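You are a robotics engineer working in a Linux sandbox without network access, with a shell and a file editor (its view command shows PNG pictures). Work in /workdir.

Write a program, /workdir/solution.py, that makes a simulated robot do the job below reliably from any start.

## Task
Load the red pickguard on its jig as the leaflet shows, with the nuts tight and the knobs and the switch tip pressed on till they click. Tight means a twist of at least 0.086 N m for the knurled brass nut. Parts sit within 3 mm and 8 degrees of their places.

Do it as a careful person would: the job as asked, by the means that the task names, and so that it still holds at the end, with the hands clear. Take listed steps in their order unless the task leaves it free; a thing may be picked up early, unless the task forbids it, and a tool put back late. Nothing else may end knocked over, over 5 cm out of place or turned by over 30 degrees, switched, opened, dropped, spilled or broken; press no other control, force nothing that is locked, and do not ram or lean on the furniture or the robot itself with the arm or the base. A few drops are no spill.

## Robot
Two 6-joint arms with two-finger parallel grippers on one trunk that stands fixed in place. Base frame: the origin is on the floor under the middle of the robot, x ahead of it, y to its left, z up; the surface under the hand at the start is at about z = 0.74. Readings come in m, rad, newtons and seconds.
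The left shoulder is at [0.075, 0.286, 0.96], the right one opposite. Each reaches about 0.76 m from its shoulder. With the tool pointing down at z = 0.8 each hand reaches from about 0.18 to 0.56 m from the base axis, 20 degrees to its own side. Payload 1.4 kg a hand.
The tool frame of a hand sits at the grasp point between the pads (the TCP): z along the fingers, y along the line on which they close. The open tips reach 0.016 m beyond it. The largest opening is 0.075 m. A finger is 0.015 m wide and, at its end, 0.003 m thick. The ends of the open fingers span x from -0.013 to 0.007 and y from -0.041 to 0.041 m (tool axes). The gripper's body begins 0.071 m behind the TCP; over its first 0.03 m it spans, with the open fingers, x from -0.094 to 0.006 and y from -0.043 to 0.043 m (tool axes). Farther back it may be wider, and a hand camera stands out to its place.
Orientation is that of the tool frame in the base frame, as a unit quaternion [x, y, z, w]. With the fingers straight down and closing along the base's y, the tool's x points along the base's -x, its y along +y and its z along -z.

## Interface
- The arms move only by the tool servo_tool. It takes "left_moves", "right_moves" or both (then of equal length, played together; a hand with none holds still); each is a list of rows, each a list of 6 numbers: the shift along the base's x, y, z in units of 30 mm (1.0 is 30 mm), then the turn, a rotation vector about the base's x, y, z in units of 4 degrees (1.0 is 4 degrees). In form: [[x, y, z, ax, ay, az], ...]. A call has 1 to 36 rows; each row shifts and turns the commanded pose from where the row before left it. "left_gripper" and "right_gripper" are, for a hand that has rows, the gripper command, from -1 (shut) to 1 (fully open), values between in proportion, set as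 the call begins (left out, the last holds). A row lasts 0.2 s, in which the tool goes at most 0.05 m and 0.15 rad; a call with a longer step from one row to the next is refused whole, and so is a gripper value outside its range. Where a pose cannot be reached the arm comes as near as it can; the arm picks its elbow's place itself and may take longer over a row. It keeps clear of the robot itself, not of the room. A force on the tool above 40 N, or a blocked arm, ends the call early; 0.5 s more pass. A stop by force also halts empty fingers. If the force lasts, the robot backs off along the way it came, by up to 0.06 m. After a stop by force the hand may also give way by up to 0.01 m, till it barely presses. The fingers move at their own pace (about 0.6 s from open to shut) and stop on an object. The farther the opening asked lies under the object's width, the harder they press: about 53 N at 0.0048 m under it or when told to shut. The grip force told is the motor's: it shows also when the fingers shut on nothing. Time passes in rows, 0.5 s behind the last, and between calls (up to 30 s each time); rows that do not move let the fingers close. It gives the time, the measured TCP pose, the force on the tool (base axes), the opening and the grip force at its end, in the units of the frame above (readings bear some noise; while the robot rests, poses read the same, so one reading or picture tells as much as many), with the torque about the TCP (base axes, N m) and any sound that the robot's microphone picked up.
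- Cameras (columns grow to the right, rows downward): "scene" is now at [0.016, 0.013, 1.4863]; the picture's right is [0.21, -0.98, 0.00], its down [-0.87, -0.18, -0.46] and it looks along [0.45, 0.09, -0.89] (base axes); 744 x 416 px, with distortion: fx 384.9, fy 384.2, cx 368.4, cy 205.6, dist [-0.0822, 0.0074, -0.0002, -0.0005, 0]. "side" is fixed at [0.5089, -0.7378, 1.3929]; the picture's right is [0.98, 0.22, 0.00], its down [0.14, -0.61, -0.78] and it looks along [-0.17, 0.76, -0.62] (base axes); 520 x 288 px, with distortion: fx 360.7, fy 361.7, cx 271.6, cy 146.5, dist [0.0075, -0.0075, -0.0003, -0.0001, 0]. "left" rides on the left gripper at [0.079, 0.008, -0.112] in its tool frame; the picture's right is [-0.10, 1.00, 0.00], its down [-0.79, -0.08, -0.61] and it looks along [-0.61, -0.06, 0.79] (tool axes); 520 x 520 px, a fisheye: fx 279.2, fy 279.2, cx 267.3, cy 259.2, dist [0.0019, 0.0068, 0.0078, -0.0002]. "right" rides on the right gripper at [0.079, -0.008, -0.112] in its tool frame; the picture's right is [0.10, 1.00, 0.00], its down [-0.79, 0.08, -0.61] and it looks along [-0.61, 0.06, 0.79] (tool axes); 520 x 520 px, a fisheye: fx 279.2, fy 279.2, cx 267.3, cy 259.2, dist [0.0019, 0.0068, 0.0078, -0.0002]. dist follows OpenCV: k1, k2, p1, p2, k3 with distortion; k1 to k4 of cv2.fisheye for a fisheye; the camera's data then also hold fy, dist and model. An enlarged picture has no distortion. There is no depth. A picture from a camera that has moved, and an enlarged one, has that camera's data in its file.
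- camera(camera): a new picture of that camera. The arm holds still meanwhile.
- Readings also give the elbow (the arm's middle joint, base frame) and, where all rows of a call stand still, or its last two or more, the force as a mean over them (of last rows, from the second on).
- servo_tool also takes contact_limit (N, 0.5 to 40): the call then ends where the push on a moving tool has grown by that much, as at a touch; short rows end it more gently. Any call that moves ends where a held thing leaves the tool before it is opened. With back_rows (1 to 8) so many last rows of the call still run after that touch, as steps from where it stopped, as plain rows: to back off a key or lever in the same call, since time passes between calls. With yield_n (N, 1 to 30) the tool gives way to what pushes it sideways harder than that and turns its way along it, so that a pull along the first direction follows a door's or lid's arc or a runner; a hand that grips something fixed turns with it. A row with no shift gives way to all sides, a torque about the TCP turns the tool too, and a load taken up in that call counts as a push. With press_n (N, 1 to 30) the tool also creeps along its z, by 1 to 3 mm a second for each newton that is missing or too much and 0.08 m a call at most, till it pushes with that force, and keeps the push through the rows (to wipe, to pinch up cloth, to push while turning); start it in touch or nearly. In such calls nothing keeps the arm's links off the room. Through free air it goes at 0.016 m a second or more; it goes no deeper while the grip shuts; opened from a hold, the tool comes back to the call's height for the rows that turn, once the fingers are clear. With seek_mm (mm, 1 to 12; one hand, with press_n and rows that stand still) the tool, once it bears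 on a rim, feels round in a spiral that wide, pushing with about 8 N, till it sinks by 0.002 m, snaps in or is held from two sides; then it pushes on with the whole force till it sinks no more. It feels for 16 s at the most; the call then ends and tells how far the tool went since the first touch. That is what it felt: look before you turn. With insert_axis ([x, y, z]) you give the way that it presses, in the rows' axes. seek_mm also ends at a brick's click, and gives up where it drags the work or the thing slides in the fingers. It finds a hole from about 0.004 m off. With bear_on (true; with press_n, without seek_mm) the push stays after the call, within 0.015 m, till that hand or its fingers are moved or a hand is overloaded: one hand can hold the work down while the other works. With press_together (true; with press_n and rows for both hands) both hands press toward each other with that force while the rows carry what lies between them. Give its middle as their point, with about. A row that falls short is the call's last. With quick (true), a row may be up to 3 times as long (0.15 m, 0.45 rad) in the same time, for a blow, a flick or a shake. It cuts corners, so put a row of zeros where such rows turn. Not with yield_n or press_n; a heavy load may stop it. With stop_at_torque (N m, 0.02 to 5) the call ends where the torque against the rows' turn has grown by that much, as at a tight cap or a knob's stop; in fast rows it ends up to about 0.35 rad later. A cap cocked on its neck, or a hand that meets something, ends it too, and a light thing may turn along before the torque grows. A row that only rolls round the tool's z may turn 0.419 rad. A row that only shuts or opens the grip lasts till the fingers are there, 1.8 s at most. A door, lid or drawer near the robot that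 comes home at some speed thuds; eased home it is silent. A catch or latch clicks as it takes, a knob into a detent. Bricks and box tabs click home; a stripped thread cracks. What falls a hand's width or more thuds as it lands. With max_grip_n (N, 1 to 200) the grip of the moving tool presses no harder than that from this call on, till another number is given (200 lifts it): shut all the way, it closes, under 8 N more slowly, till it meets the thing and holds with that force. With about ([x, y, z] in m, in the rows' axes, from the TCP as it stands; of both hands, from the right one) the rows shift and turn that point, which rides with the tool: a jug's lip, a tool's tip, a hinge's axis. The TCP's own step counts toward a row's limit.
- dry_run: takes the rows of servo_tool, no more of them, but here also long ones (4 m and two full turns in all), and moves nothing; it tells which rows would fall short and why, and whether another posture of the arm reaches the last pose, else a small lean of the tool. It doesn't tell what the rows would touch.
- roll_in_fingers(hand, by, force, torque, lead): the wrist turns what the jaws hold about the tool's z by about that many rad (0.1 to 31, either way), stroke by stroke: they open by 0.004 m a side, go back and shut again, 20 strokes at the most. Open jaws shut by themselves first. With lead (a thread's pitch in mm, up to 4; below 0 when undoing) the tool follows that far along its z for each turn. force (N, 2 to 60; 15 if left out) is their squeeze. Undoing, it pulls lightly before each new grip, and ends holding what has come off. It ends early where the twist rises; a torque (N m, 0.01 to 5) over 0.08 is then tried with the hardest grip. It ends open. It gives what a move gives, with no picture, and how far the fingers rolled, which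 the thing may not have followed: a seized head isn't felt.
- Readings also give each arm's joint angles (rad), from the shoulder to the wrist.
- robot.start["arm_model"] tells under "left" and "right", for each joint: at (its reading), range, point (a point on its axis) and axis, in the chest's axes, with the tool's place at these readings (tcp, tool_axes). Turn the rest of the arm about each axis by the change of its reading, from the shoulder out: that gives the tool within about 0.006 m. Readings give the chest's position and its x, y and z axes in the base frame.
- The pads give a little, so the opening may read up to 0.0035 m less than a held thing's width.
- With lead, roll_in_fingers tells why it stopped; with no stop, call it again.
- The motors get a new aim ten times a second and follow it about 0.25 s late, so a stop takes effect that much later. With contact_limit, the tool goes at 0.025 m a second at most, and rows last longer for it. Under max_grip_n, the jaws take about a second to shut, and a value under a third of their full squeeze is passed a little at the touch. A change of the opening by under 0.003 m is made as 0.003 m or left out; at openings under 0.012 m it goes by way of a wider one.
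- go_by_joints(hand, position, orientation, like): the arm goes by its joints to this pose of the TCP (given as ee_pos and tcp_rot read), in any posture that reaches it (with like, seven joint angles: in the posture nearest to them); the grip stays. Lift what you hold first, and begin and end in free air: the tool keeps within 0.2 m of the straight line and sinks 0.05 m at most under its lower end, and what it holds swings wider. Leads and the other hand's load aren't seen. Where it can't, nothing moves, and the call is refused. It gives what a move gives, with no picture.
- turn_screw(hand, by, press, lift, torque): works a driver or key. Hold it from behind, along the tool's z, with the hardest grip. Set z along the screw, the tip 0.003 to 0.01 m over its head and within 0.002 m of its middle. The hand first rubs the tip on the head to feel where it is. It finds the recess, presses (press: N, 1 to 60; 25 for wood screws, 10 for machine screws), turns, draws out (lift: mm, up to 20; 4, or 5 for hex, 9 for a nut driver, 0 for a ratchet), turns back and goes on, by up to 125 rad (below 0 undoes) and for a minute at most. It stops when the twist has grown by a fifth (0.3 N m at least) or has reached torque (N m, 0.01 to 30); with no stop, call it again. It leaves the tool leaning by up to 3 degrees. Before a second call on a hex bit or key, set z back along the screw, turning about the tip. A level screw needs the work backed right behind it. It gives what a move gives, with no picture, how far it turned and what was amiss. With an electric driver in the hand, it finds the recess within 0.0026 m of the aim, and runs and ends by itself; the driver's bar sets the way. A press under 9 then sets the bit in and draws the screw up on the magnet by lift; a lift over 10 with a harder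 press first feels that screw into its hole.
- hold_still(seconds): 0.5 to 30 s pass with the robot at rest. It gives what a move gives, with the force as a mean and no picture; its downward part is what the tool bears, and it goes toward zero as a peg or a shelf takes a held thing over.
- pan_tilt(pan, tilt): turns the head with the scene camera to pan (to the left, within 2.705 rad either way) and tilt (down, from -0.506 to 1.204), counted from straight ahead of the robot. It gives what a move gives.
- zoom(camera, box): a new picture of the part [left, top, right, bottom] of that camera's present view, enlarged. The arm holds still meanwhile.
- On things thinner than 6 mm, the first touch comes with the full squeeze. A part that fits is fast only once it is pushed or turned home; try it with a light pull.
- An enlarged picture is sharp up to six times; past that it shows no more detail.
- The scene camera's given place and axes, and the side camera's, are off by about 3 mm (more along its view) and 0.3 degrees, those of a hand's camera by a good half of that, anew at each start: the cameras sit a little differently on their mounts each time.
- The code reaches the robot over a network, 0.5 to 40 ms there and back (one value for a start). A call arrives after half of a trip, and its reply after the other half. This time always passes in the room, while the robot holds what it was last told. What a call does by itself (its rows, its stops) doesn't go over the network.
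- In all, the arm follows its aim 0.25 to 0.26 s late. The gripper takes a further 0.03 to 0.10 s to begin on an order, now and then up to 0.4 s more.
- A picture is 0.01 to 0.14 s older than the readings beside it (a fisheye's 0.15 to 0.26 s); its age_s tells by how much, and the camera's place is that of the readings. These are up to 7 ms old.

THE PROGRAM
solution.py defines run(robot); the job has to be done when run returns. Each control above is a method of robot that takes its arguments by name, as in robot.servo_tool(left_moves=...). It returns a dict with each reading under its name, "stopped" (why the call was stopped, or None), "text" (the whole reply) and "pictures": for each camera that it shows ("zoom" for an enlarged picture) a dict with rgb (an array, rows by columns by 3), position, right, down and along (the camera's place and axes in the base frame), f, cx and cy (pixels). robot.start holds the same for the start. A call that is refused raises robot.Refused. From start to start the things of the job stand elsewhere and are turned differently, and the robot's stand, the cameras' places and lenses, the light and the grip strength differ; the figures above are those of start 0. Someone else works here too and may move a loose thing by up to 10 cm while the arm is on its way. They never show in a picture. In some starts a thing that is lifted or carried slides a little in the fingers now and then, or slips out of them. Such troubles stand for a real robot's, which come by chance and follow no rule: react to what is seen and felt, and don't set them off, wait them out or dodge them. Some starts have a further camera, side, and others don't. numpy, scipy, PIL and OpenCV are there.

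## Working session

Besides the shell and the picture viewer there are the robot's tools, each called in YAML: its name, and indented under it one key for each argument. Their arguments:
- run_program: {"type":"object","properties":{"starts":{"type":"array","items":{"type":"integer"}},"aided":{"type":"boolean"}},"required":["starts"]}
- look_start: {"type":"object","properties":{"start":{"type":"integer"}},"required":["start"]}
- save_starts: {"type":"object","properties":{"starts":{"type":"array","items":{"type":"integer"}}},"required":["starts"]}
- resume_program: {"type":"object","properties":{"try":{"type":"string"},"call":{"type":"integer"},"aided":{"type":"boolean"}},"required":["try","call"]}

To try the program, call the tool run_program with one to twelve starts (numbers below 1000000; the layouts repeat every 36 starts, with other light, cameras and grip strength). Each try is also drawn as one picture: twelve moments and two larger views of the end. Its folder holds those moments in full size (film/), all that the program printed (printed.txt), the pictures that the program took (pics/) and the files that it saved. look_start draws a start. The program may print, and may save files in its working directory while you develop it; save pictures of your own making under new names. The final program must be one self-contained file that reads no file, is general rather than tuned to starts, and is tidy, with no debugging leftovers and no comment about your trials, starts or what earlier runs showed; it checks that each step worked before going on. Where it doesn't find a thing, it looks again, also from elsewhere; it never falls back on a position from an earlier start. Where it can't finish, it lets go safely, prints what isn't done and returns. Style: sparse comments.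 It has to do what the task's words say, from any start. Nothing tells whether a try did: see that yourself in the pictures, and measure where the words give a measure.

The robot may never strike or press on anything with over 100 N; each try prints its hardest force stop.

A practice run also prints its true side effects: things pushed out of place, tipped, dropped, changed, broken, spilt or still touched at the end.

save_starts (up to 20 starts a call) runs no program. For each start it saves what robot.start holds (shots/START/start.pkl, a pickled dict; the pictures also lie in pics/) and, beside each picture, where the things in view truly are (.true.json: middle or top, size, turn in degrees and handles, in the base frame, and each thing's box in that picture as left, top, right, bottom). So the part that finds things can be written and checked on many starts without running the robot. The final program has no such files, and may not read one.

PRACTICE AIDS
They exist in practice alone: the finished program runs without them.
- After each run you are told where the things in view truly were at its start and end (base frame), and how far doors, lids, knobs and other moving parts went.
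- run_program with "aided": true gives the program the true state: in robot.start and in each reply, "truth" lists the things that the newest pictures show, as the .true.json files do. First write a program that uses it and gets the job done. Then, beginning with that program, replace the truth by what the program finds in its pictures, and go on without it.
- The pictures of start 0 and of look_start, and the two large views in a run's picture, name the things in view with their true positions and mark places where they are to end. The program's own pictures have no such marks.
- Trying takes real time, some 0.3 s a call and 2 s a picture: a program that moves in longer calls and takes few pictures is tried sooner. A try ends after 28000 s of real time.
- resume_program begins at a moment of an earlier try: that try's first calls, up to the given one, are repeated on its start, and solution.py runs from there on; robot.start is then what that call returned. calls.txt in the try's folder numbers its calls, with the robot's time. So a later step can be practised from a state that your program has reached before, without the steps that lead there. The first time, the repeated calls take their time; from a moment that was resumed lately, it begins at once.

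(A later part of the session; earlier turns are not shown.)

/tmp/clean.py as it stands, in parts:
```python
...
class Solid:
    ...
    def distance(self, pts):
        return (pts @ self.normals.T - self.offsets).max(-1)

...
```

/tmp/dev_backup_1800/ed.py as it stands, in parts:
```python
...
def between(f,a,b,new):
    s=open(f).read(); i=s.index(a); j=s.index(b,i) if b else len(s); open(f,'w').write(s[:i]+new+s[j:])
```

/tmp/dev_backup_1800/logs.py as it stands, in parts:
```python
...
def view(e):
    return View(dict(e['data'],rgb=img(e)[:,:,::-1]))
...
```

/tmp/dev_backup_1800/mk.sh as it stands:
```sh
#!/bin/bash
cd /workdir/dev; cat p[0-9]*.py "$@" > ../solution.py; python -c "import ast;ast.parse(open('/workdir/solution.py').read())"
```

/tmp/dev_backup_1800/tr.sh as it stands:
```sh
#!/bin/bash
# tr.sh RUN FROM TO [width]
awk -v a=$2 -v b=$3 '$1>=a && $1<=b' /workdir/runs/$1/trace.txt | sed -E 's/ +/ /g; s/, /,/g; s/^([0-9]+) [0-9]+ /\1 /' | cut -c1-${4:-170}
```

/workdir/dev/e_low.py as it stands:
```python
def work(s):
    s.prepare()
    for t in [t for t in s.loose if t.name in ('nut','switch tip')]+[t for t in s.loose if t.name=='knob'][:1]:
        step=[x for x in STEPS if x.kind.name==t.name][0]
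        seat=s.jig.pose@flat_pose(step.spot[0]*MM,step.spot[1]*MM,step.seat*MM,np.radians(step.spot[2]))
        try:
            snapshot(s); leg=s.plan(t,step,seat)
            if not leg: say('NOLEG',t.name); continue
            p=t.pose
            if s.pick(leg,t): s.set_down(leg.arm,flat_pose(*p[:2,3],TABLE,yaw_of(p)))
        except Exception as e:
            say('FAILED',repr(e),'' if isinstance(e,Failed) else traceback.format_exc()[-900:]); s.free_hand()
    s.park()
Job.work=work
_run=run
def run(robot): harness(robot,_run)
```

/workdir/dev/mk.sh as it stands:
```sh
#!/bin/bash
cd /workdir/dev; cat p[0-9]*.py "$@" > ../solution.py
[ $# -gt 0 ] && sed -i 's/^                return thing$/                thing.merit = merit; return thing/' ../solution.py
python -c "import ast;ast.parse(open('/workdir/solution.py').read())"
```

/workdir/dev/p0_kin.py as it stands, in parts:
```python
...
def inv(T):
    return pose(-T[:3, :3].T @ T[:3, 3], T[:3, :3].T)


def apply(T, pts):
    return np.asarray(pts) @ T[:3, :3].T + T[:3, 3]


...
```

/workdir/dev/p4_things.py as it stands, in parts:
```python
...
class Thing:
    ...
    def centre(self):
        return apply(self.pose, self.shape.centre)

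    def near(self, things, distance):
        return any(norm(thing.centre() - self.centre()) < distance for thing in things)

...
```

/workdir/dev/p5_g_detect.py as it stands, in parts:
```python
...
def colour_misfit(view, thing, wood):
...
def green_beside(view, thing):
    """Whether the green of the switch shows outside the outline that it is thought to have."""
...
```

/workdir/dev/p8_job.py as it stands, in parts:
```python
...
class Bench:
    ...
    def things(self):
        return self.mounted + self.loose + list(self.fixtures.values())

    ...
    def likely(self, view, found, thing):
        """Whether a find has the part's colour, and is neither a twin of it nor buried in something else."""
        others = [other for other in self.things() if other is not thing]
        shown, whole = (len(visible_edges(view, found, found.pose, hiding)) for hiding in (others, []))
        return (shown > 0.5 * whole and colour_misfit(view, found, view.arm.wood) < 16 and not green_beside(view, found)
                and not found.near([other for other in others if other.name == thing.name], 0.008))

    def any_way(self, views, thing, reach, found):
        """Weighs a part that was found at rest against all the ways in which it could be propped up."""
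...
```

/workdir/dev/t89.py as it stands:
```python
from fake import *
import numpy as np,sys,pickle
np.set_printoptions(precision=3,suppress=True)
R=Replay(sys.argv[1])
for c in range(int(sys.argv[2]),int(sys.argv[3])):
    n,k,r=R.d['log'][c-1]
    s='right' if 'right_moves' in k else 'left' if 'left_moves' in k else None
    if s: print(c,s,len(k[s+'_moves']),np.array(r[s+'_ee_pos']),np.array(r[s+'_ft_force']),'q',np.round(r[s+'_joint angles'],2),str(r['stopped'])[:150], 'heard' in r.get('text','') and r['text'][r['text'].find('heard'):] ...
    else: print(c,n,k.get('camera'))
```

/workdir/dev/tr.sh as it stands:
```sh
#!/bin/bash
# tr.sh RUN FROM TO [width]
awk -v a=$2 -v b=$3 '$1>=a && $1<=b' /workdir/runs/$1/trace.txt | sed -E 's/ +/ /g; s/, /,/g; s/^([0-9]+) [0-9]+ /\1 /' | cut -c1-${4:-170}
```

```bash
cd /workdir/dev && python - <<'E'
from ed import *
between('p8_job.py','    def likely(','    def any_way(','''    def likely(self, view, found, thing):
        """Whether a find has the part's colour, and is neither a twin of it nor buried in the jig."""
        twins = [other for other in self.things() if other is not thing and other.name == thing.name]
        buried = self.jig.shape.solids[0].distance(apply(inv(self.jig.pose), found.centre() + [0, 0, 0.004])) < 0
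        return colour_misfit(view, found, view.arm.wood) < 16 and not (buried or found.near(twins, 0.008) or green_beside(view, found))

''')
E
./mk.sh d_log.py d_spy.py d_main.py; (timeout 570 python t92.py 045_start58 > /tmp/a.txt 2>&1 &  timeout 400 python -u smoke.py 3 > /tmp/b.txt 2>&1; wait); cat /tmp/a.txt | cut -c5-170; tail -5 /tmp/b.txt | cut -c1-200; ./mk.sh d_log.py d_spy.py e_low.py
```

```text
start58 1513  PROPPED switch tip [281.2, 91.7, 755.8] tilt 170 sup 0.60 => lying switch tip [284.6, 89.9, 776.0] tilt 0 0.32
start58 1530  PROPPED switch tip [280.3, 87.0, 760.7] tilt 88 sup 0.57 => switch tip [281.3, 90.5, 778.3] tilt 0 0.38
start58 1547  PROPPED switch tip [281.1, 90.2, 754.2] tilt 6 sup 0.66 => switch tip [281.4, 90.8, 778.4] tilt 0 0.36
start58 1564  PROPPED switch tip [283.1, 80.8, 758.8] tilt 93 sup 0.56 => lying switch tip [281.6, 89.1, 776.0] tilt 0 0.36
start58 1581  PROPPED switch tip [283.0, 86.0, 763.4] tilt 92 sup 0.60 => switch tip [281.7, 90.5, 778.5] tilt 0 0.38
start58 1598  PROPPED switch tip [283.0, 90.4, 764.7] tilt 89 sup 0.47 => switch tip [281.5, 90.8, 778.4] tilt 0 0.37
start58 1613  PROPPED switch tip [282.8, 79.2, 761.2] tilt 92 sup 0.59 => lying switch tip [283.6, 90.5, 776.0] tilt 0 0.36

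== 3
coiR22> coiL-22 coiR32 coiR42 covR-0> covL-30 covR-0> covL12 covR50 potR12 potR-0 potR32 swiL-0> swiR12 picL22 nutL12 nutR-0 nutR-0 knoR-0 knoR-0 knoR-0 (i)lyiR32 (i)swiR-12 
sim 1572 cpu 33 calls 818
```

run_program:
  starts: [55,59,252,58]

```text
start 55: the program ran to its end; ended at 285 s after 194 calls; force stops 0; side effects: none; picture: runs/047_start55/film.png
truly, at the start (base frame, m): red pickguard middle [0.527, 0.351, 0.763], turned -88.0 degrees; bare single coil middle [0.625, -0.126, 0.749], turned -81.0 degrees; cream coil cover middle [0.699, -0.216, 0.749], turned 35.0 degrees; new potentiometer middle [0.422, -0.073, 0.758], turned -42.0 degrees; bare single coil middle [0.572, -0.113, 0.749], turned -86.0 degrees; cream coil cover middle [0.566, -0.212, 0.749], turned -123.0 degrees; new potentiometer middle [0.699, -0.29, 0.758], turned -132.0 degrees; bare single coil middle [0.567, -0.037, 0.749], turned -177.0 degrees; cream coil cover middle [0.313, -0.206, 0.749], turned -100.0 degrees; new potentiometer middle [0.417, -0.173, 0.758], turned 4.0 degrees; green blade switch middle [0.343, 0.11, 0.763], turned 97.0 degrees; knurled brass nut middle [0.652, -0.267, 0.742], turned 93.0 degrees; chrome dome knob middle [0.415, -0.286, 0.749], turned -97.0 degrees; knurled brass nut middle [0.731, -0.164, 0.742], turned 7.0 degrees; chrome dome knob middle [0.495, -0.179, 0.749], turned -154.0 degrees; knurled brass nut middle [0.458, -0.242, 0.742], turned -10.0 degrees
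truly, at the end (base frame, m): red pickguard middle [0.527, 0.351, 0.763], turned -88.0 degrees; bare single coil middle [0.625, -0.126, 0.749], turned -81.0 degrees; cream coil cover middle [0.699, -0.216, 0.749], turned 35.0 degrees; new potentiometer middle [0.422, -0.073, 0.758], turned -42.0 degrees; bare single coil middle [0.572, -0.113, 0.749], turned -86.0 degrees; cream coil cover middle [0.566, -0.212, 0.749], turned -123.0 degrees; new potentiometer middle [0.699, -0.29, 0.758], turned -132.0 degrees; bare single coil middle [0.567, -0.037, 0.749], turned -177.0 degrees; cream coil cover middle [0.313, -0.206, 0.749], turned -100.0 degrees; new potentiometer middle [0.417, -0.173, 0.758], turned 4.0 degrees; green blade switch middle [0.343, 0.11, 0.763], turned 97.0 degrees; knurled brass nut middle [0.654, -0.267, 0.742], turned 90.0 degrees; chrome dome knob middle [0.415, -0.286, 0.749], turned -97.0 degrees; chrome dome knob middle [0.493, -0.178, 0.749], turned -154.0 degrees; knurled brass nut middle [0.463, -0.241, 0.742], turned -15.0 degrees; chrome dome knob middle [0.485, -0.124, 0.749], turned 9.0 degrees
194 Done: the pickguard is loaded.
194 285 real 275 cpu 27

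start 59: the program ran to its end; ended at 328 s after 235 calls; force stops 0; side effects: none; picture: runs/047_start59/film.png
truly, at the start (base frame, m): red pickguard middle [0.49, 0.256, 0.763], turned -89.0 degrees; bare single coil middle [0.649, -0.195, 0.749], turned 83.0 degrees; cream coil cover middle [0.605, -0.309, 0.749], turned -126.0 degrees; new potentiometer middle [0.455, -0.218, 0.758], turned 82.0 degrees; bare single coil middle [0.345, 0.018, 0.749], turned -93.0 degrees; cream coil cover middle [0.538, -0.283, 0.749], turned -74.0 degrees; new potentiometer middle [0.407, -0.186, 0.758], turned 105.0 degrees; bare single coil middle [0.511, -0.183, 0.749], turned 73.0 degrees; cream coil cover middle [0.471, -0.333, 0.749], turned 67.0 degrees; new potentiometer middle [0.578, -0.141, 0.758], turned -123.0 degrees; green blade switch middle [0.324, 0.285, 0.763], turned 85.0 degrees; knurled brass nut middle [0.426, -0.115, 0.742], turned -31.0 degrees; chrome dome knob middle [0.707, -0.342, 0.749], turned 64.0 degrees; knurled brass nut middle [0.451, -0.159, 0.742], turned -55.0 degrees; chrome dome knob middle [0.312, -0.212, 0.749], turned -32.0 degrees; knurled brass nut middle [0.423, -0.3, 0.742], turned 83.0 degrees
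truly, at the end (base frame, m): red pickguard middle [0.49, 0.256, 0.763], turned -89.0 degrees; bare single coil middle [0.649, -0.195, 0.749], turned 83.0 degrees; cream coil cover middle [0.605, -0.309, 0.749], turned -126.0 degrees; new potentiometer middle [0.455, -0.218, 0.758], turned 82.0 degrees; bare single coil middle [0.345, 0.018, 0.749], turned -93.0 degrees; cream coil cover middle [0.538, -0.283, 0.749], turned -74.0 degrees; new potentiometer middle [0.407, -0.186, 0.758], turned 105.0 degrees; bare single coil middle [0.511, -0.183, 0.749], turned 73.0 degrees; cream coil cover middle [0.471, -0.333, 0.749], turned 67.0 degrees; new potentiometer middle [0.578, -0.141, 0.758], turned -123.0 degrees; green blade switch middle [0.324, 0.285, 0.763], turned 85.0 degrees; chrome dome knob middle [0.707, -0.342, 0.749], turned 64.0 degrees; knurled brass nut middle [0.509, -0.114, 0.742], turned -52.0 degrees; chrome dome knob middle [0.312, -0.212, 0.749], turned -32.0 degrees; knurled brass nut middle [0.421, -0.299, 0.742], turned 77.0 degrees; chrome dome knob middle [0.602, -0.194, 0.749], turned 166.0 degrees
235 Done: the pickguard is loaded.
235 328 real 306 cpu 28

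start 252: the program ran to its end; ended at 373 s after 224 calls; force stops 0; side effects: none; picture: runs/047_start252/film.png
truly, at the start (base frame, m): red pickguard middle [0.336, 0.334, 0.763], turned -89.0 degrees; bare single coil middle [0.489, -0.122, 0.749], turned -69.0 degrees; cream coil cover middle [0.674, -0.242, 0.749], turned 7.0 degrees; new potentiometer middle [0.387, -0.071, 0.758], turned 92.0 degrees; bare single coil middle [0.433, -0.094, 0.749], turned -97.0 degrees; cream coil cover middle [0.468, -0.241, 0.749], turned -102.0 degrees; new potentiometer middle [0.18, -0.272, 0.758], turned -175.0 degrees; bare single coil middle [0.295, -0.294, 0.749], turned 91.0 degrees; cream coil cover middle [0.355, -0.145, 0.749], turned -92.0 degrees; new potentiometer middle [0.402, -0.261, 0.758], turned -156.0 degrees; green blade switch middle [0.195, 0.403, 0.763], turned -89.0 degrees; knurled brass nut middle [0.251, -0.253, 0.742], turned -164.0 degrees; chrome dome knob middle [0.316, -0.182, 0.749], turned -19.0 degrees; knurled brass nut middle [0.194, -0.032, 0.742], turned 162.0 degrees; chrome dome knob middle [0.25, -0.186, 0.749], turned -86.0 degrees; knurled brass nut middle [0.17, -0.149, 0.742], turned 170.0 degrees
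truly, at the end (base frame, m): red pickguard middle [0.335, 0.334, 0.763], turned -89.0 degrees; bare single coil middle [0.489, -0.122, 0.749], turned -69.0 degrees; cream coil cover middle [0.674, -0.242, 0.749], turned 7.0 degrees; new potentiometer middle [0.387, -0.071, 0.758], turned 92.0 degrees; bare single coil middle [0.433, -0.094, 0.749], turned -97.0 degrees; cream coil cover middle [0.468, -0.241, 0.749], turned -102.0 degrees; new potentiometer middle [0.18, -0.272, 0.758], turned -175.0 degrees; bare single coil middle [0.295, -0.294, 0.749], turned 91.0 degrees; cream coil cover middle [0.355, -0.145, 0.749], turned -92.0 degrees; new potentiometer middle [0.402, -0.261, 0.758], turned -156.0 degrees; green blade switch middle [0.195, 0.403, 0.763], turned -89.0 degrees; knurled brass nut middle [0.249, -0.252, 0.742], turned -165.0 degrees; chrome dome knob middle [0.312, -0.181, 0.749], turned -19.0 degrees; knurled brass nut middle [0.192, -0.033, 0.742], turned 162.0 degrees; chrome dome knob middle [0.25, -0.186, 0.749], turned -86.0 degrees; knurled brass nut middle [0.281, -0.117, 0.742], turned 179.0 degrees
222 Done: the pickguard is loaded.
222 373 real 355 cpu 42

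start 58: the program ran to its end; ended at 266 s after 187 calls; force stops 0; side effects: none; picture: runs/047_start58/film.png
truly, at the start (base frame, m): red pickguard middle [0.435, 0.198, 0.763], turned -93.0 degrees; bare single coil middle [0.65, -0.311, 0.749], turned 151.0 degrees; cream coil cover middle [0.524, -0.283, 0.749], turned 67.0 degrees; new potentiometer middle [0.238, 0.119, 0.758], turned 176.0 degrees; bare single coil middle [0.242, -0.387, 0.749], turned -104.0 degrees; cream coil cover middle [0.515, -0.391, 0.749], turned 91.0 degrees; new potentiometer middle [0.453, -0.224, 0.758], turned -126.0 degrees; bare single coil middle [0.249, -0.111, 0.749], turned -121.0 degrees; cream coil cover middle [0.347, -0.322, 0.749], turned 6.0 degrees; new potentiometer middle [0.523, -0.208, 0.758], turned -127.0 degrees; green blade switch middle [0.243, 0.302, 0.763], turned 168.0 degrees; knurled brass nut middle [0.329, -0.256, 0.742], turned 2.0 degrees; chrome dome knob middle [0.414, -0.371, 0.749], turned 88.0 degrees; chrome dome knob middle [0.371, -0.166, 0.749], turned 144.0 degrees; knurled brass nut middle [0.387, -0.248, 0.742], turned 14.0 degrees; chrome dome knob middle [0.321, -0.39, 0.749], turned -87.0 degrees
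truly, at the end (base frame, m): red pickguard middle [0.435, 0.198, 0.763], turned -93.0 degrees; bare single coil middle [0.65, -0.311, 0.749], turned 151.0 degrees; cream coil cover middle [0.524, -0.283, 0.749], turned 67.0 degrees; new potentiometer middle [0.238, 0.119, 0.758], turned 176.0 degrees; bare single coil middle [0.242, -0.387, 0.749], turned -104.0 degrees; cream coil cover middle [0.515, -0.391, 0.749], turned 91.0 degrees; new potentiometer middle [0.453, -0.224, 0.758], turned -126.0 degrees; bare single coil middle [0.249, -0.111, 0.749], turned -121.0 degrees; cream coil cover middle [0.347, -0.322, 0.749], turned 6.0 degrees; new potentiometer middle [0.523, -0.208, 0.758], turned -127.0 degrees; green blade switch middle [0.243, 0.302, 0.763], turned 168.0 degrees; knurled brass nut middle [0.327, -0.257, 0.742], turned 1.0 degrees; chrome dome knob middle [0.414, -0.371, 0.749], turned 88.0 degrees; chrome dome knob middle [0.369, -0.166, 0.749], turned 143.0 degrees; knurled brass nut middle [0.385, -0.248, 0.742], turned 10.0 degrees; chrome dome knob middle [0.321, -0.39, 0.749], turned -87.0 degrees
187 Done: the pickguard is loaded.
187 266 real 251 cpu 24
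```

```bash
cd /workdir/runs && for s in 55 59 252 58; do echo "== $s"; grep "BENCH\|PICK\|FAILED\|NOLEG\|grip (1) 1[03-5]\|see_held\|left the" 047_start$s/trace.txt | cut -c1-130; done
```

```text
== 55
76 127 NOLEG nut
76 127 PICK nut right [458.8, -241.2, 740.0] w 15.0 lean 32 final
87 143    feel_bench (7) BENCH True -0.9 F [-2.6, 0.4, 5.3] at [-0.8, -0.2, -2.3] [0.0, 0.1, -0.2]
98 153    grip (1) 14.6
99 154    grip (1) 13.7
101 156    see_held sup 0.68 n 50 [-0.6, -0.1, -1.6] [-0.2, -0.6, 0.1]
108 165 PICK nut right [652.4, -266.5, 740.0] w 15.0 lean 32 final
123 180    feel_bench (12) BENCH True -0.2 F [-4.0, -0.2, 2.2] at [-1.2, -0.1, -2.2] [0.1, 0.3, -0.1]
131 187    grip (1) 14.6
132 188    grip (1) 13.7
134 190    see_held sup 0.71 n 48 [0.1, -0.2, -0.0] [-0.4, -0.8, 0.2]
141 198 PICK lying switch tip left [323.9, 190.8, 740.0] w 11.8 lean -0 via [332.7, 245.0]
155 226    feel_bench (8) BENCH True 0.5 F [-0.4, 1.0, 6.6] at [-2.0, 0.9, -1.5] [0.1, 0.6, 0.0]
163 234    grip (1) 10.8
165 235    see_held sup 0.64 n 12 [0.2, -0.1, 0.1] [0.0, -0.0, -0.0]
172 244 PICK knob right [494.9, -178.4, 740.0] w 19.0 lean 32 final
186 268    see_held sup 0.57 n 56 [0.0, 0.0, 0.1] [-0.2, -0.2, 0.1]
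== 59
73 130 PICK nut right [453.4, -153.3, 740.0] w 15.0 lean -12 final
87 145    feel_bench (10) BENCH True -1.4 F [0.3, -0.6, 3.7] at [0.2, -0.1, -2.0] [0.1, 0.2, 0.0]
102 157    grip (1) 15.4
103 158    grip (1) 14.7
105 160    see_held sup 0.64 n 51 [1.7, 0.1, -3.4] [0.3, -0.4, 0.1]
112 170 PICK nut right [425.6, -294.7, 740.0] w 15.0 lean -12 final
122 181    feel_bench (7) BENCH True -2.2 F [1.4, 0.2, 4.5] at [-0.1, 0.3, -1.7] [0.0, -0.0, 0.2]
132 190    grip (1) 14.4
133 191    grip (1) 13.8
135 193    see_held sup 0.56 n 48 [0.5, -0.0, 0.3] [-0.1, 0.0, -0.0]
142 202 PICK nut right [428.6, -109.5, 740.0] w 15.0 lean -12 final
152 214    feel_bench (7) BENCH True -1.0 F [-1.7, -1.2, 3.6] at [-0.9, -0.2, -2.1] [0.1, 0.2, -0.2]
164 223    grip (1) 15.3
165 225    grip (1) 14.5
167 226    see_held sup 0.56 n 51 [0.2, 0.4, -0.2] [0.1, -0.3, 0.0]
174 236 PICK lying switch tip left [373.5, 339.6, 740.0] w 11.8 lean 42 final
187 259    feel_bench (8) BENCH True -0.1 F [-2.2, -1.0, 5.8] at [-0.7, 0.9, -3.0] [0.5, 0.2, -0.2]
201 271    grip (1) 10.6
203 273    see_held sup 0.64 n 12 [-0.5, -0.1, -0.3] [0.0, 0.2, 0.0]
210 282 PICK knob right [605.9, -187.8, 740.0] w 19.0 lean 22 final
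226 310    see_held sup 0.68 n 56 [-0.2, 0.3, -0.2] [0.1, -0.1, -0.0]
== 252
82 148 PICK nut right [252.0, -247.0, 740.0] w 15.0 lean -0 final
92 161    feel_bench (6) BENCH True -1.1 F [-0.8, -0.2, 8.7] at [-2.0, -0.8, -2.6] [-0.4, 0.6, -0.1]
102 170    grip (1) 14.5
103 171    grip (1) 13.9
105 173    see_held sup 0.65 n 48 [-0.4, -0.1, -0.6] [-0.4, -0.9, -0.0]
112 182 PICK nut right [195.0, -26.6, 740.0] w 15.0 lean -22 final
120 197    feel_bench (5) BENCH True -2.4 F [-0.6, -2.8, 6.4] at [-1.5, -0.6, -1.2] [0.1, 0.7, -0.2]
132 207    grip (1) 15.4
133 208    grip (1) 14.7
135 210    see_held sup 0.51 n 53 [0.1, -0.2, 0.1] [0.0, -0.3, 0.0]
142 221 PICK lying switch tip left [402.0, 237.3, 740.0] w 11.8 lean 32 final
155 259    feel_bench (6) BENCH True -0.9 F [-1.6, 0.6, 4.7] at [0.0, -0.2, -3.8] [0.2, 0.3, -0.0]
165 268    grip (1) 10.8
167 270    see_held sup 0.56 n 15 [0.1, 0.1, 0.1] [0.0, 0.0, 0.1]
174 279 PICK nut right [169.4, -144.4, 740.0] w 15.0 lean -12 via [284.1, -109.7]
185 311    feel_bench (6) BENCH True -1.4 F [1.3, -0.1, 8.5] at [-1.2, -0.6, -2.1] [-0.5, 0.4, 0.1]
192 317    grip (1) 14.3
193 318    grip (1) 13.9
195 320    see_held sup 0.04 n 0 [-0.0, -0.0, -0.0] [0.0, -0.0, -0.0]
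197 327 FAILED Failed('the right arm was stopped on its way') 
204 343 PICK knob right [316.5, -175.9, 740.0] w 19.0 lean -0 final
214 359    see_held sup 0.61 n 60 [-0.5, 0.1, -0.3] [0.1, -0.5, -0.0]
== 58
78 143 PICK nut right [328.4, -256.2, 740.0] w 15.0 lean -0 final
89 156    feel_bench (7) BENCH True -0.7 F [-2.2, -1.5, 6.8] at [-1.4, -0.1, -2.4] [-0.1, 0.3, 0.3]
100 165    grip (1) 14.5
101 166    grip (1) 13.8
103 168    see_held sup 0.65 n 49 [-0.0, 0.3, -0.4] [0.3, -0.9, -0.0]
110 177 PICK nut right [386.8, -248.0, 740.0] w 15.0 lean -0 final
119 186    feel_bench (6) BENCH True -0.7 F [-1.3, -0.9, 4.9] at [-1.3, -0.2, -2.4] [-0.0, 0.6, -0.1]
127 193    grip (1) 15.2
128 194    grip (1) 14.4
130 196    see_held sup 0.63 n 50 [-0.0, 0.4, -0.3] [0.3, -0.6, 0.0]
137 205 PICK nut right [455.3, -166.9, 740.0] w 15.0 lean -0 final
146 216    feel_bench (6) BENCH True -0.4 F [-2.3, -0.2, 3.8] at [-1.3, -0.4, -1.7] [-0.0, 0.3, 0.3]
159 226    grip (1) 15.4
160 228    grip (1) 14.9
162 229    see_held sup 0.55 n 52 [-0.2, 0.2, -0.3] [-0.1, -0.1, -0.0]
169 238 NOLEG switch tip
169 238 PICK knob right [370.6, -166.3, 740.0] w 19.0 lean -0 final
179 251    see_held sup 0.67 n 52 [-0.3, 0.3, -0.3] [-0.0, -0.3, 0.0]
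```

```bash
cd /workdir/dev && ./tr.sh 047_start252 186 204 260; python t89.py 047_start252 193 200 | cut -c1-330; grep -n "! " ../runs/046_start252/trace.txt | cut -c1-300; grep -c "stopped on its way" ../runs/04[2-5]_start*/trace.txt | grep -v ":0"
```

```text
186 move (1) [0.0,-0.2,0.5] [0.0,0.3,0.1]
186 settle (0) err 0.2 at [0.0,-0.2,0.5] [0.0,0.3,0.1]
188 settle (0) err 0.2 at [0.0,-0.2,0.5] [0.0,0.3,0.1]
189 move (1) [-0.7,-1.0,-0.2] [-0.3,-0.0,0.0]
190 settle (1) err 0.3 at [0.1,-0.3,-0.6] [-0.1,-0.2,0.0]
192 grip (1) 14.3
193 grip (1) 13.9
195 see_held sup 0.04 n 0 [-0.0,-0.0,-0.0] [0.0,-0.0,-0.0]
197 ! servo_tool right hand out of reach,approached as far as the arm can: row 28 (row 28: the arm would meet the robot's body; short by 0.006 m and 0.0 rad)
197 FAILED Failed('the right arm was stopped on its way') 
198 move (1) [-0.5,-2.1,-2.6] [-0.1,0.2,0.1]
200 move (1) [-2.6,-1.8,-2.0] [-0.3,0.5,-0.0]
203 grip (1) 24.9
204 move (1) [-0.9,-0.6,-2.1] [-0.0,0.1,0.3]
204 put_aside (7) ASIDE
204 PICK knob right [316.5,-175.9,740.0] w 19.0 lean -0 final
193 right 1 [ 0.167 -0.148  0.762] [-0.3 -0.7  0.4] q [0.65 0.42 0.   2.43 0.48 1.39 0.64] None 
194 right 6 [ 0.175 -0.149  0.79 ] [-0.1  0.2 -0.9] q [0.63 0.33 0.   2.39 0.62 1.4  0.63] None 
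195 zoom right
196 go_by_joints None
197 right 33 [ 0.172 -0.141  0.802] [-0.1  0.9  0.9] q [0.66 0.3  0.   2.36 0.67 1.39 0.65] None 
198 right 6 [ 0.173 -0.144  0.827] [ 0.5 -0.3 -1.2] q [0.65 0.22 0.   2.33 0.79 1.39 0.64] None 
199 right 31 [ 0.283 -0.116  0.784] [ 0.3 -0.3  0.8] q [0.52 0.65 0.   1.87 0.83 1.41 0.52] None 
134:222 360 ! servo_tool right hand out of reach, approached as far as the arm can: row 27 (row 27: the arm would meet the robot's body; short by 0.006 m and 0.0 rad)
../runs/042_start180/trace.txt:2
../runs/042_start182/trace.txt:2
../runs/042_start188/trace.txt:4
../runs/042_start197/trace.txt:2
../runs/044_start20/trace.txt:6
../runs/044_start23/trace.txt:2
../runs/044_start24/trace.txt:2
../runs/045_start59/trace.txt:2
```

```bash
cd /workdir/dev && ./mk.sh d_log.py d_spy.py d_main.py && tar czf bak/r048.tgz p*.py d_log.py d_spy.py d_main.py
```

```text
(no output)
```

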